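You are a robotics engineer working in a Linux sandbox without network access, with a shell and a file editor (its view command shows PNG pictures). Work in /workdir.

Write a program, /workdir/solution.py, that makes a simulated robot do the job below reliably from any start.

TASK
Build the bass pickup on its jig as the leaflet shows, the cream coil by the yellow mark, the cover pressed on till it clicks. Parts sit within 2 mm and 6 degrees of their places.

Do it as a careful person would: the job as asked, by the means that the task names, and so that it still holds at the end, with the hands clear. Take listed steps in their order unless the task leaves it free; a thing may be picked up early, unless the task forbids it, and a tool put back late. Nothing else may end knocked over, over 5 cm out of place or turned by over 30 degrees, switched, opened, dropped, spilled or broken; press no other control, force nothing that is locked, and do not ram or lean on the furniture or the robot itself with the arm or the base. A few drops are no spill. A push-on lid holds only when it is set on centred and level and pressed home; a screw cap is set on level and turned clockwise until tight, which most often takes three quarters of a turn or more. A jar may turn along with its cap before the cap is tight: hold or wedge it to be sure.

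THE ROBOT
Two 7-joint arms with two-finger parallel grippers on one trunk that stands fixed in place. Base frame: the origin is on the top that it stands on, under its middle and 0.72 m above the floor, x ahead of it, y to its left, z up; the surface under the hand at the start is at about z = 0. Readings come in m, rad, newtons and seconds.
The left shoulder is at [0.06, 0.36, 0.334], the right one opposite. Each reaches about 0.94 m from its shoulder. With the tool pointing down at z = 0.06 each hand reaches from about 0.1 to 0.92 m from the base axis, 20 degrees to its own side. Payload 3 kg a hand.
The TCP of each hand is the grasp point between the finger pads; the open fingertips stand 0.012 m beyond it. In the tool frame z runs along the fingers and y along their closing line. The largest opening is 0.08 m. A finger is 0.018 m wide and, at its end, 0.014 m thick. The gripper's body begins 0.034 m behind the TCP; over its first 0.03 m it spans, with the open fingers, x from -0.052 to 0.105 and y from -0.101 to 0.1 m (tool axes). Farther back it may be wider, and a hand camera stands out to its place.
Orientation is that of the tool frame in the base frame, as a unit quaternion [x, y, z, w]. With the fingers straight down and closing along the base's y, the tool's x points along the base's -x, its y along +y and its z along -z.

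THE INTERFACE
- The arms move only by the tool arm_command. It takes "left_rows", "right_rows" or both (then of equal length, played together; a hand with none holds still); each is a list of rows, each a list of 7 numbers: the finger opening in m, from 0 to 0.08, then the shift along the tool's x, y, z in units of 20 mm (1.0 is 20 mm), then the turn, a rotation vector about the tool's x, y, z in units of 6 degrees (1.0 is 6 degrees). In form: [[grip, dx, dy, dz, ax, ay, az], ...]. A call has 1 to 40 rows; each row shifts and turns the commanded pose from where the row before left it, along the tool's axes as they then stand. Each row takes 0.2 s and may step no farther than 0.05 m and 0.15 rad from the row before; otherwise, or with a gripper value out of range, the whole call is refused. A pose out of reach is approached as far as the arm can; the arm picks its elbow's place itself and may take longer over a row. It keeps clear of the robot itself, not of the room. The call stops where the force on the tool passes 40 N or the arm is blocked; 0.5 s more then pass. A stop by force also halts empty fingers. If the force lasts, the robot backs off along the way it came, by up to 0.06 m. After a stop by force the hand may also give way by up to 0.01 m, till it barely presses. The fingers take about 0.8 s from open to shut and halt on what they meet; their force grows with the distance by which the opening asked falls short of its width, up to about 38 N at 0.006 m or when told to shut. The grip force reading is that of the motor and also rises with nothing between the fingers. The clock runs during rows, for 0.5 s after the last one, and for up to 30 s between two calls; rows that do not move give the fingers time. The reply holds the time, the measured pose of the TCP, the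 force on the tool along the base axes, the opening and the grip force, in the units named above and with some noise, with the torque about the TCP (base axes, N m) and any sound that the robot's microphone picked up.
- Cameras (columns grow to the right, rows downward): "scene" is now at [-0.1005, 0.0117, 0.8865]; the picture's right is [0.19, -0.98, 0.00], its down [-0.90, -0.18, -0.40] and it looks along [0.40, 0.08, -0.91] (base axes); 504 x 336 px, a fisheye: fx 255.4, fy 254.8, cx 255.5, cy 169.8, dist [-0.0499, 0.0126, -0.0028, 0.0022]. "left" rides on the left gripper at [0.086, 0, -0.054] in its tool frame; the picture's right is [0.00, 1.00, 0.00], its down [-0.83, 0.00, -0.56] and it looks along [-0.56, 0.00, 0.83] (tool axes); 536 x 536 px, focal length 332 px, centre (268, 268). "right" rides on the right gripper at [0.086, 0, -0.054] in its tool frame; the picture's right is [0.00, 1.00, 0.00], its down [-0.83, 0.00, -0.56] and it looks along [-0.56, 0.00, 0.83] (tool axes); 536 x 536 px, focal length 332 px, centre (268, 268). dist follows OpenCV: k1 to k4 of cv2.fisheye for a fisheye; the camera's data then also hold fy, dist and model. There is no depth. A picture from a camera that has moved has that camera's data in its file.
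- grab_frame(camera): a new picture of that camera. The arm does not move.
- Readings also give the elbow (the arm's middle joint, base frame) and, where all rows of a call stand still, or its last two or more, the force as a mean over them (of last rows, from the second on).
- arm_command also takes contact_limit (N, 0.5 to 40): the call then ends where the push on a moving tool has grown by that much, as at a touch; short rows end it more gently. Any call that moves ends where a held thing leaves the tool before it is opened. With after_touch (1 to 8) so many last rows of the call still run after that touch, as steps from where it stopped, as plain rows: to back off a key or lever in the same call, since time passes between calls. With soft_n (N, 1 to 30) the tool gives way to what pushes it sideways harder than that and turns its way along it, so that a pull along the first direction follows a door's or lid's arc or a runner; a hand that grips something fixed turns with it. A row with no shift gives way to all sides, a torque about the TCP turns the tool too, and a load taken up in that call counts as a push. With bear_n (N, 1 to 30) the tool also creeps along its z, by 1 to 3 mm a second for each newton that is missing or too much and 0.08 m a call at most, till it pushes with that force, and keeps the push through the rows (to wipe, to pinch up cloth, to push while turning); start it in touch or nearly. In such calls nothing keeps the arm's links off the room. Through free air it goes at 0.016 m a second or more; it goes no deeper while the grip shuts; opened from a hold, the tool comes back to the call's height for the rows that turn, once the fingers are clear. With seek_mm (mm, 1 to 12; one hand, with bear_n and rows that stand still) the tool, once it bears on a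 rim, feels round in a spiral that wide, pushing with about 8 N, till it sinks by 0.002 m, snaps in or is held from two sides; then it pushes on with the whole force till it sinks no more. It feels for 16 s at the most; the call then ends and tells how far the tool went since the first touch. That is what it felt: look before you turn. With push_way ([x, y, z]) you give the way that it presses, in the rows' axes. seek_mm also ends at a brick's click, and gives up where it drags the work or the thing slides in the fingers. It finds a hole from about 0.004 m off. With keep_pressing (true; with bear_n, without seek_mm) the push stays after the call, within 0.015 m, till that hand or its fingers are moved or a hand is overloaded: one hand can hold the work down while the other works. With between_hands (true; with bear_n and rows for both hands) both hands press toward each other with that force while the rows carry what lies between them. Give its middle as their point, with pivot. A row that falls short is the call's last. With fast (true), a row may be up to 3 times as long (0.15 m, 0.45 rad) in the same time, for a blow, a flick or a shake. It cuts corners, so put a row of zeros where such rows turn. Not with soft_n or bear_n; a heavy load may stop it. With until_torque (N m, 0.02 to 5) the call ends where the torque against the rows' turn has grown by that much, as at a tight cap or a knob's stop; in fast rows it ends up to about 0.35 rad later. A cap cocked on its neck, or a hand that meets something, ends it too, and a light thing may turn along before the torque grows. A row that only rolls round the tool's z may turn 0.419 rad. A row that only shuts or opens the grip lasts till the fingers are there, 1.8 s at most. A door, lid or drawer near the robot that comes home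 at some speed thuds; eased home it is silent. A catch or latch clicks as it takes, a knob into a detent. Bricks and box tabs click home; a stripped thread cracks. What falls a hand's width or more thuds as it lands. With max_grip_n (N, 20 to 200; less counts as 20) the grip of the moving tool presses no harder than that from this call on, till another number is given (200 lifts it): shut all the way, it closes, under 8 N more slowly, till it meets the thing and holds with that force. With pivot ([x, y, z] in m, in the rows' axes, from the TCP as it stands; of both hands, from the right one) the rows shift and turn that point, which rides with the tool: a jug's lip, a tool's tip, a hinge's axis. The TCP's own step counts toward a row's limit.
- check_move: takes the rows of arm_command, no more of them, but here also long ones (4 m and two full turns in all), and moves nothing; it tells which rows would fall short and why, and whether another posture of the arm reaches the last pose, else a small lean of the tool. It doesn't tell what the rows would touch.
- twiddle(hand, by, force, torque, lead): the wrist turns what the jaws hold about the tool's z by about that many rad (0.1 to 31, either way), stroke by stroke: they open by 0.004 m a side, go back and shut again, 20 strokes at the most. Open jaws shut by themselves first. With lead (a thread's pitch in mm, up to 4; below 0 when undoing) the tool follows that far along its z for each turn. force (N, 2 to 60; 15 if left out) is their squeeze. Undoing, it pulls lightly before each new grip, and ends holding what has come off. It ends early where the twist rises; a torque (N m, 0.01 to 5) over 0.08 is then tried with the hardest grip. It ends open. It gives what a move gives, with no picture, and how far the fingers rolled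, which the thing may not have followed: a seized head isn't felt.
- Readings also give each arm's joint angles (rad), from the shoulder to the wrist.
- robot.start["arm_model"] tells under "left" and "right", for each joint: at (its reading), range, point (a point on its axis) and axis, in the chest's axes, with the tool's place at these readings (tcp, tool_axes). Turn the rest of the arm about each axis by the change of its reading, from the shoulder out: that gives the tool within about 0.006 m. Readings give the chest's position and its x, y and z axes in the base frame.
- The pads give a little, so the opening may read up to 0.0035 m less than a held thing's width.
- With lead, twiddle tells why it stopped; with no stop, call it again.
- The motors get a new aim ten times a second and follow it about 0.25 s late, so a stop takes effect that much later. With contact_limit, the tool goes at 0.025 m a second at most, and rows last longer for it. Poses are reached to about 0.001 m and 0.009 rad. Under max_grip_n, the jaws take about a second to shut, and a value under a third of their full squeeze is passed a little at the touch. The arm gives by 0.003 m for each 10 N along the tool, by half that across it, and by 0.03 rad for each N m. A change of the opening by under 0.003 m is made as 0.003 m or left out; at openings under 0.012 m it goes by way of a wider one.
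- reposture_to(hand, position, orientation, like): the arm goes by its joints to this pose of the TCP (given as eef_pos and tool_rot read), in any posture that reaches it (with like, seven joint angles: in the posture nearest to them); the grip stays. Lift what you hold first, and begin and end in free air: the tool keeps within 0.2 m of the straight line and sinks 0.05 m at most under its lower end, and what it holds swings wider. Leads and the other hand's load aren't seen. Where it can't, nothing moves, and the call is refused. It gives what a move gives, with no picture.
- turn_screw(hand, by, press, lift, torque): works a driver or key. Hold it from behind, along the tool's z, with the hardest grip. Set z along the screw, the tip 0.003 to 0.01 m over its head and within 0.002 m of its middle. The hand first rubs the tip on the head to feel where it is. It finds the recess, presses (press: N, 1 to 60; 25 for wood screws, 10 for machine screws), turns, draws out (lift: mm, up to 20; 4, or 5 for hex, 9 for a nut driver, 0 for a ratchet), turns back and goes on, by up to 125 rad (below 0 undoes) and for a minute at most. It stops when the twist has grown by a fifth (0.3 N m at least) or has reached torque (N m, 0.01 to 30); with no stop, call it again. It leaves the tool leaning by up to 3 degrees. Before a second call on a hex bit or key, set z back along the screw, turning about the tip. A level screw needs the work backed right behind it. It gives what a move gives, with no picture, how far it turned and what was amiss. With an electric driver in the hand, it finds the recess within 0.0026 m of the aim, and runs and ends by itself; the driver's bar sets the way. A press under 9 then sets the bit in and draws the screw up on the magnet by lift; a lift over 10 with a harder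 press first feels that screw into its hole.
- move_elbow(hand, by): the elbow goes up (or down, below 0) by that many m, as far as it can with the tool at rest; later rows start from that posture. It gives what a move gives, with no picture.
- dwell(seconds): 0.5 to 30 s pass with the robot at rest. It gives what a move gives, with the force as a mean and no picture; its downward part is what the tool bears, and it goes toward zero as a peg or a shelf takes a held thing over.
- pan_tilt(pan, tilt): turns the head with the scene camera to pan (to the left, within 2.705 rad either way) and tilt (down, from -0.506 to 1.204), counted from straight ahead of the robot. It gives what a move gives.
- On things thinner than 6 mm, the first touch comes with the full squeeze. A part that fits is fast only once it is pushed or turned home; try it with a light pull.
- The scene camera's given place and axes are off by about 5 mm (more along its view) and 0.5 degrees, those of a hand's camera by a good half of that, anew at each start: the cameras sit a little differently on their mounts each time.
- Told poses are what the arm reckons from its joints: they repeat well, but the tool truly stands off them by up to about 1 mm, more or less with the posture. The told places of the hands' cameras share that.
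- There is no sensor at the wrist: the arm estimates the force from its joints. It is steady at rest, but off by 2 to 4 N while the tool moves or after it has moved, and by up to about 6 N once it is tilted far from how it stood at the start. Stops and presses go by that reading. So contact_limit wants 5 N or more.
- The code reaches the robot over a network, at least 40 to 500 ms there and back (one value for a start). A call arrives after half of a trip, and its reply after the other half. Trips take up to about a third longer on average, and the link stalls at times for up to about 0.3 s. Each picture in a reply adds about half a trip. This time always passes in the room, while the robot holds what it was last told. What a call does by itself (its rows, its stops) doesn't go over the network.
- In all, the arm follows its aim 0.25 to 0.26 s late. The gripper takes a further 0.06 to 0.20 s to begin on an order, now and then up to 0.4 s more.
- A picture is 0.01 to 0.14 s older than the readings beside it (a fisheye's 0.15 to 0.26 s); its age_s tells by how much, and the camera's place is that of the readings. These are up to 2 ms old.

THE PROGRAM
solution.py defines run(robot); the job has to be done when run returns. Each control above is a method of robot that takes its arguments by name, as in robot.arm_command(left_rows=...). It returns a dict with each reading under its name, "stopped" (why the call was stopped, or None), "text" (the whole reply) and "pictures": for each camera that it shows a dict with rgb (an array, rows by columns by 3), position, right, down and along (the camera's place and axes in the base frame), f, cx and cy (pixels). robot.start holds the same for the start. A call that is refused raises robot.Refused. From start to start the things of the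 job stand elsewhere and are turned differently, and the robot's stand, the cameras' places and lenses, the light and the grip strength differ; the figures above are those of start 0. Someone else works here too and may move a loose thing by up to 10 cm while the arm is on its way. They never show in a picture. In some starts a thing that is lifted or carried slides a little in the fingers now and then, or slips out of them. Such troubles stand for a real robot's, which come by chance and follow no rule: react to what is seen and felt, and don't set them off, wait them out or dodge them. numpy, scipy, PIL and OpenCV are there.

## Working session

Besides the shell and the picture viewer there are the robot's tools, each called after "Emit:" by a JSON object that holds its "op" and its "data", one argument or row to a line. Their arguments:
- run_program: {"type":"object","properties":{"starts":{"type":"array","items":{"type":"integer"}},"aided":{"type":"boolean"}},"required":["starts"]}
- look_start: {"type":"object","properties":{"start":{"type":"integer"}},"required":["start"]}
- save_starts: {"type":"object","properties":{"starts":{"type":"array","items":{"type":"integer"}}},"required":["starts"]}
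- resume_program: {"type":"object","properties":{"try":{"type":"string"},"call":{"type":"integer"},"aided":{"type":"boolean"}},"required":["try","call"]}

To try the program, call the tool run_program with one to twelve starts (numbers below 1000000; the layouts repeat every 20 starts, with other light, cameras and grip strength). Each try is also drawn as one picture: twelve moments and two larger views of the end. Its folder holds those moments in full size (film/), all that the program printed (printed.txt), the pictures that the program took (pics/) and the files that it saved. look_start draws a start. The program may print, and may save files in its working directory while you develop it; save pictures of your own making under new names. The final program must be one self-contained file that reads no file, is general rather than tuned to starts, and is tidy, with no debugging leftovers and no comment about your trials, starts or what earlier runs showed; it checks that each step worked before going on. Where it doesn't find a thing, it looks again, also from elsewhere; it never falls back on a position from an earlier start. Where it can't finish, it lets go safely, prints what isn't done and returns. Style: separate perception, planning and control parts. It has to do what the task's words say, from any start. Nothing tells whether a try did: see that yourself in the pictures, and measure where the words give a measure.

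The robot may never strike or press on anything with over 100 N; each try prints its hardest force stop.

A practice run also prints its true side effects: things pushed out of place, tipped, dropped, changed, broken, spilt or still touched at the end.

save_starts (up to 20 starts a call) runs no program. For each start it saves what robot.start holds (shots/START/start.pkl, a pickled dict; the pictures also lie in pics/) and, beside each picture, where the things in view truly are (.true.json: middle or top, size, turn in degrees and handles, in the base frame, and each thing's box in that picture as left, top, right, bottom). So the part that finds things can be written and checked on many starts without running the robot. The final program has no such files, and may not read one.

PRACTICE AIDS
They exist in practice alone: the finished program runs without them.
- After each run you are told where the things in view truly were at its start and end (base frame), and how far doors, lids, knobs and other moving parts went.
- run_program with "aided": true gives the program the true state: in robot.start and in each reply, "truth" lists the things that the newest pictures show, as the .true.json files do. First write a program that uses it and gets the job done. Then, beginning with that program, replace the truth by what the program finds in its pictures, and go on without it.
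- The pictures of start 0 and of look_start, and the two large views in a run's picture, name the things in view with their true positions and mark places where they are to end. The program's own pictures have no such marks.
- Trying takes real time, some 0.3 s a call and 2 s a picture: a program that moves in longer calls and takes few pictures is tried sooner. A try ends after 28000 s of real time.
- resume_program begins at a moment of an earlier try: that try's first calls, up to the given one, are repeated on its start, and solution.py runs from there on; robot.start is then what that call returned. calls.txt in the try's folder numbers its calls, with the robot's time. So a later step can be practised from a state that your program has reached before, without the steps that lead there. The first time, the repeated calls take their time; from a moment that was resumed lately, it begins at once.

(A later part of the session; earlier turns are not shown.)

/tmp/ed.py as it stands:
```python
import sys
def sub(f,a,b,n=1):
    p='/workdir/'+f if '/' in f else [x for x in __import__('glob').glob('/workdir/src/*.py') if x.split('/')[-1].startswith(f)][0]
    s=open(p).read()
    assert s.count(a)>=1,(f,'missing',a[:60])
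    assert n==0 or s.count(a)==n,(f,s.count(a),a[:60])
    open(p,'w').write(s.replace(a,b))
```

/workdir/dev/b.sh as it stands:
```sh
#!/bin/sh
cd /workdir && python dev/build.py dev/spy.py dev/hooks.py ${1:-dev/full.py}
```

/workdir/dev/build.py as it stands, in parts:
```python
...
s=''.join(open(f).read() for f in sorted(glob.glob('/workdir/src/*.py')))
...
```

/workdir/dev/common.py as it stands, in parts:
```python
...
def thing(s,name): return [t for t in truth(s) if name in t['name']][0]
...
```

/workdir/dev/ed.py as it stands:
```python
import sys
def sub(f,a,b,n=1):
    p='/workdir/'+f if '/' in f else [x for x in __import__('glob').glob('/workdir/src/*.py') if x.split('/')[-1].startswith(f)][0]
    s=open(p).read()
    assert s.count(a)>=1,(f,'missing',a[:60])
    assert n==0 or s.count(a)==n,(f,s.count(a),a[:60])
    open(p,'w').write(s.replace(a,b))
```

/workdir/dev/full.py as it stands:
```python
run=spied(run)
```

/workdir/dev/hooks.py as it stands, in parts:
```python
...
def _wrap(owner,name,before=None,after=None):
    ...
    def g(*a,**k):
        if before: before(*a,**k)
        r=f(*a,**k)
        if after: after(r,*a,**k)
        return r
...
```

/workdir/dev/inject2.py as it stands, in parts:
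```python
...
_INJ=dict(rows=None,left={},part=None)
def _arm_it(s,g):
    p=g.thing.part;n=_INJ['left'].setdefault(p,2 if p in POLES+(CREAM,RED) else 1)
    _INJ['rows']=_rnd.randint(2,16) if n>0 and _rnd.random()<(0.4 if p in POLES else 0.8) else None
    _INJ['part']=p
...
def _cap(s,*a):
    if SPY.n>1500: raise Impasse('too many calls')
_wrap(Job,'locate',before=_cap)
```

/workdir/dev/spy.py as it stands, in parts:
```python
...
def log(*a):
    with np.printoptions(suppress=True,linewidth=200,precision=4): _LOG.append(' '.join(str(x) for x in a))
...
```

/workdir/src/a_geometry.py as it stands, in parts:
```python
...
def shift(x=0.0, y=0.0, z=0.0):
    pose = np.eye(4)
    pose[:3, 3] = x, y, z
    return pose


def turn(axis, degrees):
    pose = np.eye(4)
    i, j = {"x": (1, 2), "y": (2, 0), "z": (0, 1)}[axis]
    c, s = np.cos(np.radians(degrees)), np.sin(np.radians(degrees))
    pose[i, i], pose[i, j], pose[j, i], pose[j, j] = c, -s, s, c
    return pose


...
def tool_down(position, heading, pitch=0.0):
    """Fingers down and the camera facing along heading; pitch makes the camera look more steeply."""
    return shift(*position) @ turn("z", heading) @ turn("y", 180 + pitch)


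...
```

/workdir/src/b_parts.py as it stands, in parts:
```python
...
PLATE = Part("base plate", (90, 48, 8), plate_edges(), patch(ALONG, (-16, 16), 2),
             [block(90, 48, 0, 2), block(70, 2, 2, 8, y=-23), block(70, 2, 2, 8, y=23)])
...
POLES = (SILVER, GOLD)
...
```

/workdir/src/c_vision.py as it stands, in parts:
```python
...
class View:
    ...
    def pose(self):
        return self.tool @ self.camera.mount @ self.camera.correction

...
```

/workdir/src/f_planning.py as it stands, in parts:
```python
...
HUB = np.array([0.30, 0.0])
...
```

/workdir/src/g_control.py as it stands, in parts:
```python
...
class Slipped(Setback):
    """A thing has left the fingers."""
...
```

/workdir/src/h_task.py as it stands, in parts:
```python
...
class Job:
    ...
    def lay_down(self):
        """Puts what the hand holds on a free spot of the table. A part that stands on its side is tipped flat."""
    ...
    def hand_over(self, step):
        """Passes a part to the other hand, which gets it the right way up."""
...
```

```bash
cd /workdir/dev && paste /tmp/1 /tmp/2 | sed 's/  */ /g' | head -32; cat > e_.py <<'EOF'
from ed import sub
sub('f','''    height, pitch = (0.125, -45) if part in POLES else (0.2, -90)
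    return tool_down([*HUB, height], 90 * kinematics.inward, pitch)''','''    ahead, height, pitch = (0.0, 0.125, -45) if part in POLES else (0.03, 0.195, -90)
    return tool_down([*HUB + [ahead, 0], height], 90 * kinematics.inward, pitch)''')
EOF
python e_.py; sed -e 's/setdefault(p,2 if p in POLES+(CREAM,RED) else 1)/setdefault(p,3 if p in (CREAM,RED) else 0)/; s/else 0.8)/else 1)/; s/SPY.n>1500/SPY.n>750/' inject2.py > inject3.py; cat >> inject3.py <<'EOF'
def _flip(r,s,g):
    if g.thing.part is PLATE and not _INJ['left'].get('flipped'):
        _INJ['left']['flipped']=1;log('INJECT flip')
        s.arm.held.pose=s.arm.held.pose@shift(z=.008)@turn('y',180)
        s.hand_over(leaflet()[0])
        raise Slipped(s.lay_down())
_wrap(Job,'take',after=_flip)
_leaflet=leaflet
def leaflet(): return _leaflet()[:4]
EOF
cd ..; sh dev/b.sh dev/inject3.py
```

```text
36_12 114 180 0.55 0.78 180 [-0.4 0.4 0. ]	34_0 112 0 0.66 0.66 0 [ 0.4 -0.1 -0. ]
36_12 135 180 0.54 0.75 180 [-0.3 -0.1 0. ]	34_1 114 0 0.69 0.69 0 [-0.9 0.9 -0. ]
36_12 635 180 0.44 0.60 179 [ 0.5 -0.1 0.5]	34_2 114 0 0.55 0.55 0 [-0.3 -0.2 -0.8]
36_12 652 180 0.46 0.63 179 [ 0.7 -0.2 0.1]	34_2 131 0 0.55 0.55 1 [-0.1 -0.2 -0.4]
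36_12 751 180 0.59 0.73 180 [-0.1 -0.5 0. ]	34_3 116 0 0.62 0.62 0 [ 0.4 -0.6 0. ]
36_12 772 180 0.57 0.75 180 [-0.3 -0.6 0. ]	34_4 114 26 0.76 0.76 26 [-0.5 -0.3 -0.4]
36_13 117 163 0.46 0.72 164 [ 0.2 0.3 -0.4]	34_8 118 0 0.49 0.49 0 [-0.5 -0.1 -0.1]
36_13 138 163 0.51 0.75 163 [ 0.2 0.1 -0.5]	34_8 135 0 0.53 0.53 1 [-0.6 -0.2 -0. ]
36_13 165 170 0.46 0.67 171 [-0.2 -0. 0.2]	34_9 113 0 0.67 0.67 0 [ 0.4 -1. -0. ]
36_13 186 170 0.47 0.66 171 [-0.4 0.2 0.2]	36_0 115 0 0.66 0.66 0 [ 0.4 -0.1 -0. ]
36_13 493 180 0.38 0.53 179 [ 0.3 0.4 -0.4]	36_2 112 0 0.66 0.66 0 [ 0.2 -0.2 -0. ]
36_13 514 180 0.41 0.51 180 [ 0.3 0.4 -0.4]	36_7 115 19 0.56 0.56 19 [-0.1 -0.3 0.5]
36_13 628 180 0.51 0.70 180 [0.3 0. 0. ]	36_7 136 19 0.59 0.59 19 [ 0.1 -0.1 0.5]
36_13 649 180 0.52 0.66 180 [ 0. 0.2 -0. ]	
36_13 790 180 0.41 0.52 179 [ 0.3 0.9 -0.7]	
36_13 811 180 0.35 0.55 179 [ 0.3 0.8 -0.8]	
36_15 116 26 0.67 0.53 18 [-1.3 0.1 -2.5]	
36_15 152 0 0.65 0.65 0 [ 0.2 -0.1 -0. ]	
36_16 115 23 0.67 0.67 23 [ 0.1 0.5 -0.1]	
36_16 151 0 0.68 0.68 0 [-0.3 1. -0. ]	
36_19 115 0 0.64 0.64 0 [ 0. -0.4 -0. ]	
```

Emit:
{"op": "run_program", "data": {
  "starts": [0,7,11,13,14,19],
  "aided": true
}}

```text
start 0: the program ran to its end; ended at 518 s after 293 calls; force stops 0; side effects: none; picture: runs/037_start0/film.png
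truly, at the start (base frame, m): pickup base plate middle [0.268, 0.339, 0.02], turned -87.0 degrees; ferrite bar middle [0.273, 0.224, 0.019], turned -87.0 degrees; cream coil middle [0.364, 0.311, 0.015], turned -9.0 degrees; red coil middle [0.394, 0.197, 0.015], turned -106.0 degrees; gold pole piece middle [0.353, -0.108, 0.011], turned -53.0 degrees; pickup cover middle [0.306, -0.258, 0.019], turned 121.0 degrees; boom microphone middle [0.48, -0.12, 0.287], turned 90.0 degrees; pedal leaflet middle [0.604, 0.03, 0.133], turned -90.0 degrees; pickup jig middle [0.29, 0.07, 0.027], turned -90.0 degrees; coil board middle [0.31, 0.286, 0.008], turned -87.0 degrees; pole board middle [0.27, -0.165, 0.008], turned -90.0 degrees; pickup leaflet middle [0.604, 0.455, 0.133], turned -90.0 degrees
truly, at the end (base frame, m): pickup base plate middle [0.29, 0.07, 0.024], turned -90.0 degrees; ferrite bar middle [0.29, 0.071, 0.025], turned -90.0 degrees; cream coil middle [0.278, 0.071, 0.035], turned -90.0 degrees; silver pole piece middle [0.271, -0.047, 0.019], turned 35.0 degrees; silver pole piece middle [0.331, -0.069, 0.019], turned -80.0 degrees; silver pole piece middle [0.232, -0.255, 0.019], turned 34.0 degrees; silver pole piece middle [0.191, -0.201, 0.005], turned 88.0 degrees; red coil middle [0.302, 0.071, 0.035], turned -90.0 degrees; gold pole piece middle [0.216, -0.052, 0.019], turned -177.0 degrees; gold pole piece middle [0.353, -0.108, 0.011], turned -53.0 degrees; gold pole piece middle [0.293, -0.139, 0.019], turned -90.0 degrees; gold pole piece middle [0.201, -0.141, 0.011], turned 122.0 degrees; pickup cover middle [0.306, -0.258, 0.019], turned 121.0 degrees; pickup jig middle [0.29, 0.07, 0.027], turned -90.0 degrees; coil board middle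 [0.31, 0.286, 0.008], turned -87.0 degrees; boom microphone middle [0.48, -0.12, 0.287], turned 90.0 degrees
#293 The pickup is built.

start 7: the program ran to its end; ended at 1568 s after 846 calls; force stops 0; side effects: none; picture: runs/037_start7/film.png
truly, at the start (base frame, m): pickup base plate middle [0.265, 0.375, 0.02], turned -90.0 degrees; ferrite bar middle [0.265, 0.26, 0.019], turned -90.0 degrees; cream coil middle [0.35, 0.378, 0.015], turned -90.0 degrees; silver pole piece middle [0.357, -0.061, 0.005], turned -71.0 degrees; red coil middle [0.376, 0.18, 0.007], turned -171.0 degrees; pickup cover middle [0.244, -0.254, 0.019], turned -141.0 degrees; boom microphone middle [0.48, -0.12, 0.287], turned 90.0 degrees; pedal leaflet middle [0.604, 0.03, 0.133], turned -90.0 degrees; pickup jig middle [0.29, 0.07, 0.027], turned -90.0 degrees; coil board middle [0.305, 0.32, 0.008], turned -90.0 degrees; pickup leaflet middle [0.604, 0.455, 0.133], turned -90.0 degrees; pole board middle [0.27, -0.165, 0.008], turned -90.0 degrees
truly, at the end (base frame, m): cream coil middle [0.278, 0.071, 0.035], turned -90.0 degrees; silver pole piece middle [0.356, -0.215, 0.011], turned 173.0 degrees; silver pole piece middle [0.248, -0.173, 0.019], turned -90.0 degrees; red coil middle [0.294, 0.074, 0.052], turned -90.0 degrees; gold pole piece middle [0.318, -0.178, 0.019], turned -63.0 degrees; pickup cover middle [0.244, -0.254, 0.019], turned -141.0 degrees; pole board middle [0.27, -0.165, 0.008], turned -90.0 degrees; pickup jig middle [0.29, 0.07, 0.027], turned -90.0 degrees
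#845 Stopped: no red coil is to be seen anywhere.
#846 Not done: red coil.

start 11: the program ran to its end; ended at 803 s after 453 calls; force stops 1, the hardest at 40 N; side effects: none; picture: runs/037_start11/film.png
truly, at the start (base frame, m): pickup base plate middle [0.226, 0.292, 0.02], turned -83.0 degrees; ferrite bar middle [0.239, 0.178, 0.019], turned -83.0 degrees; cream coil middle [0.31, 0.305, 0.015], turned -83.0 degrees; red coil middle [0.346, 0.16, 0.015], turned -69.0 degrees; pickup cover middle [0.253, -0.314, 0.019], turned 41.0 degrees; boom microphone middle [0.43, -0.17, 0.287], turned 90.0 degrees; pedal leaflet middle [0.554, -0.02, 0.133], turned -90.0 degrees; pickup jig middle [0.24, 0.02, 0.027], turned -90.0 degrees; coil board middle [0.272, 0.242, 0.008], turned -83.0 degrees; pole board middle [0.22, -0.215, 0.008], turned -90.0 degrees
truly, at the end (base frame, m): pickup base plate middle [0.24, 0.02, 0.024], turned -90.0 degrees; ferrite bar middle [0.24, 0.019, 0.025], turned -90.0 degrees; cream coil middle [0.228, 0.02, 0.035], turned -90.0 degrees; silver pole piece middle [0.312, -0.235, 0.011], turned 12.0 degrees; silver pole piece middle [0.232, -0.083, 0.011], turned 19.0 degrees; silver pole piece middle [0.198, -0.189, 0.019], turned -90.0 degrees; silver pole piece middle [0.178, -0.266, 0.019], turned 88.0 degrees; red coil middle [0.252, 0.021, 0.035], turned -90.0 degrees; gold pole piece middle [0.277, -0.104, 0.019], turned 156.0 degrees; gold pole piece middle [0.279, -0.183, 0.019], turned -13.0 degrees; gold pole piece middle [0.243, -0.189, 0.019], turned -90.0 degrees; gold pole piece middle [0.173, -0.183, 0.019], turned 166.0 degrees; pickup cover middle [0.253, -0.314, 0.019],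 turned 41.0 degrees; pickup jig middle [0.24, 0.02, 0.027], turned -90.0 degrees; coil board middle [0.272, 0.242, 0.008], turned -83.0 degrees; boom microphone middle [0.43, -0.17, 0.287], turned 90.0 degrees
#453 The pickup is built.

start 13: the program ran to its end; ended at 932 s after 484 calls; force stops 0; side effects: none; picture: runs/037_start13/film.png
truly, at the start (base frame, m): pickup base plate middle [0.265, 0.275, 0.02], turned -90.0 degrees; ferrite bar middle [0.265, 0.16, 0.019], turned -90.0 degrees; cream coil middle [0.325, 0.289, 0.015], turned 103.0 degrees; red coil middle [0.364, 0.098, 0.014], turned -42.0 degrees; pickup cover middle [0.27, -0.347, 0.019], turned 0.0 degrees; pedal leaflet middle [0.604, -0.07, 0.133], turned -90.0 degrees; boom microphone middle [0.48, -0.22, 0.287], turned 90.0 degrees; pickup jig middle [0.29, -0.03, 0.027], turned -90.0 degrees; coil board middle [0.305, 0.22, 0.008], turned -90.0 degrees; pickup leaflet middle [0.604, 0.355, 0.133], turned -90.0 degrees; pole board middle [0.27, -0.265, 0.008], turned -90.0 degrees
truly, at the end (base frame, m): pickup base plate middle [0.29, -0.029, 0.024], turned -90.0 degrees; cream coil middle [0.278, -0.029, 0.035], turned 90.0 degrees; silver pole piece middle [0.3, -0.136, 0.011], turned -55.0 degrees; silver pole piece middle [0.362, -0.244, 0.011], turned 177.0 degrees; silver pole piece middle [0.248, -0.302, 0.019], turned 113.0 degrees; silver pole piece middle [0.215, -0.278, 0.019], turned 149.0 degrees; red coil middle [0.302, -0.029, 0.035], turned -90.0 degrees; gold pole piece middle [0.326, -0.208, 0.019], turned -5.0 degrees; gold pole piece middle [0.362, -0.131, 0.011], turned 21.0 degrees; gold pole piece middle [0.3, -0.3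, 0.019], turned -134.0 degrees; gold pole piece middle [0.293, -0.273, 0.019], turned -90.0 degrees; pickup cover middle [0.27, -0.347, 0.019], turned 0.0 degrees; pickup jig middle [0.29, -0.03, 0.027], turned -90.0 degrees; boom microphone middle [0.48, -0.22, 0.287], turned 90.0 degrees; pole board middle [0.27, -0.265, 0.008], turned -90.0 degrees; coil board middle [0.305, 0.221, 0.008], turned -90.0 degrees
#484 The pickup is built.

start 14: the program ran to its end; ended at 753 s after 441 calls; force stops 1, the hardest at 40 N; side effects: none; picture: runs/037_start14/film.png
truly, at the start (base frame, m): pickup base plate middle [0.265, 0.375, 0.02], turned -90.0 degrees; ferrite bar middle [0.265, 0.26, 0.019], turned -90.0 degrees; cream coil middle [0.402, 0.309, 0.011], turned -85.0 degrees; red coil middle [0.331, 0.176, 0.007], turned -172.0 degrees; pickup cover middle [0.317, -0.262, 0.017], turned 70.0 degrees; boom microphone middle [0.48, -0.12, 0.287], turned 90.0 degrees; pedal leaflet middle [0.604, 0.03, 0.133], turned -90.0 degrees; pickup jig middle [0.29, 0.07, 0.027], turned -90.0 degrees; coil board middle [0.305, 0.32, 0.008], turned -90.0 degrees; pickup leaflet middle [0.604, 0.455, 0.133], turned -90.0 degrees
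truly, at the end (base frame, m): pickup base plate middle [0.29, 0.071, 0.024], turned -90.0 degrees; ferrite bar middle [0.29, 0.071, 0.025], turned -89.0 degrees; cream coil middle [0.278, 0.07, 0.035], turned -90.0 degrees; silver pole piece middle [0.35, -0.112, 0.005], turned 90.0 degrees; silver pole piece middle [0.361, -0.171, 0.011], turned -127.0 degrees; silver pole piece middle [0.313, -0.154, 0.019], turned 28.0 degrees; silver pole piece middle [0.224, -0.205, 0.019], turned -111.0 degrees; red coil middle [0.302, 0.071, 0.035], turned -89.0 degrees; gold pole piece middle [0.231, -0.039, 0.011], turned -6.0 degrees; gold pole piece middle [0.28, -0.03, 0.005], turned 180.0 degrees; gold pole piece middle [0.212, -0.129, 0.019], turned 46.0 degrees; gold pole piece middle [0.193, -0.174, 0.005], turned 92.0 degrees; pickup cover middle [0.317, -0.262, 0.017], turned 70.0 degrees; pickup jig middle [0.29, 0.07, 0.027], turned -90.0 degrees; pole board middle [0.27, -0.165, 0.008], turned -90.0 degrees; coil board middle [0.305, 0.32, 0.008], turned -90.0 degrees
#441 The pickup is built.

start 19: the program ran to its end; ended at 758 s after 406 calls; force stops 1, the hardest at 40 N; side effects: none; picture: runs/037_start19/film.png
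truly, at the start (base frame, m): pickup base plate middle [0.264, 0.361, 0.02], turned -93.0 degrees; ferrite bar middle [0.259, 0.246, 0.019], turned -93.0 degrees; cream coil middle [0.349, 0.36, 0.015], turned -93.0 degrees; red coil middle [0.392, 0.224, 0.012], turned -83.0 degrees; gold pole piece middle [0.363, -0.104, 0.011], turned 179.0 degrees; pickup cover middle [0.205, -0.237, 0.019], turned -28.0 degrees; boom microphone middle [0.48, -0.12, 0.287], turned 90.0 degrees; pedal leaflet middle [0.604, 0.03, 0.133], turned -90.0 degrees; pickup jig middle [0.29, 0.07, 0.027], turned -90.0 degrees; coil board middle [0.302, 0.305, 0.008], turned -93.0 degrees; pickup leaflet middle [0.604, 0.455, 0.133], turned -90.0 degrees; pole board middle [0.27, -0.165, 0.008], turned -90.0 degrees
truly, at the end (base frame, m): pickup base plate middle [0.29, 0.071, 0.024], turned 90.0 degrees; cream coil middle [0.278, 0.071, 0.034], turned -90.0 degrees; silver pole piece middle [0.223, -0.096, 0.019], turned 168.0 degrees; silver pole piece middle [0.34, -0.144, 0.011], turned 157.0 degrees; silver pole piece middle [0.2, -0.154, 0.011], turned -160.0 degrees; silver pole piece middle [0.315, -0.215, 0.019], turned -21.0 degrees; red coil middle [0.302, 0.071, 0.035], turned -90.0 degrees; gold pole piece middle [0.217, -0.046, 0.019], turned 10.0 degrees; gold pole piece middle [0.363, -0.104, 0.011], turned 179.0 degrees; gold pole piece middle [0.247, -0.139, 0.019], turned 112.0 degrees; gold pole piece middle [0.304, -0.245, 0.019], turned 145.0 degrees; pickup cover middle [0.205, -0.237, 0.019], turned -28.0 degrees; pickup jig middle [0.29, 0.07, 0.027], turned -90.0 degrees; coil board middle [0.302, 0.305, 0.008], turned -93.0 degrees; boom microphone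 middle [0.48, -0.12, 0.287], turned 90.0 degrees; pole board middle [0.27, -0.165, 0.008], turned -90.0 degrees
#406 The pickup is built.
```

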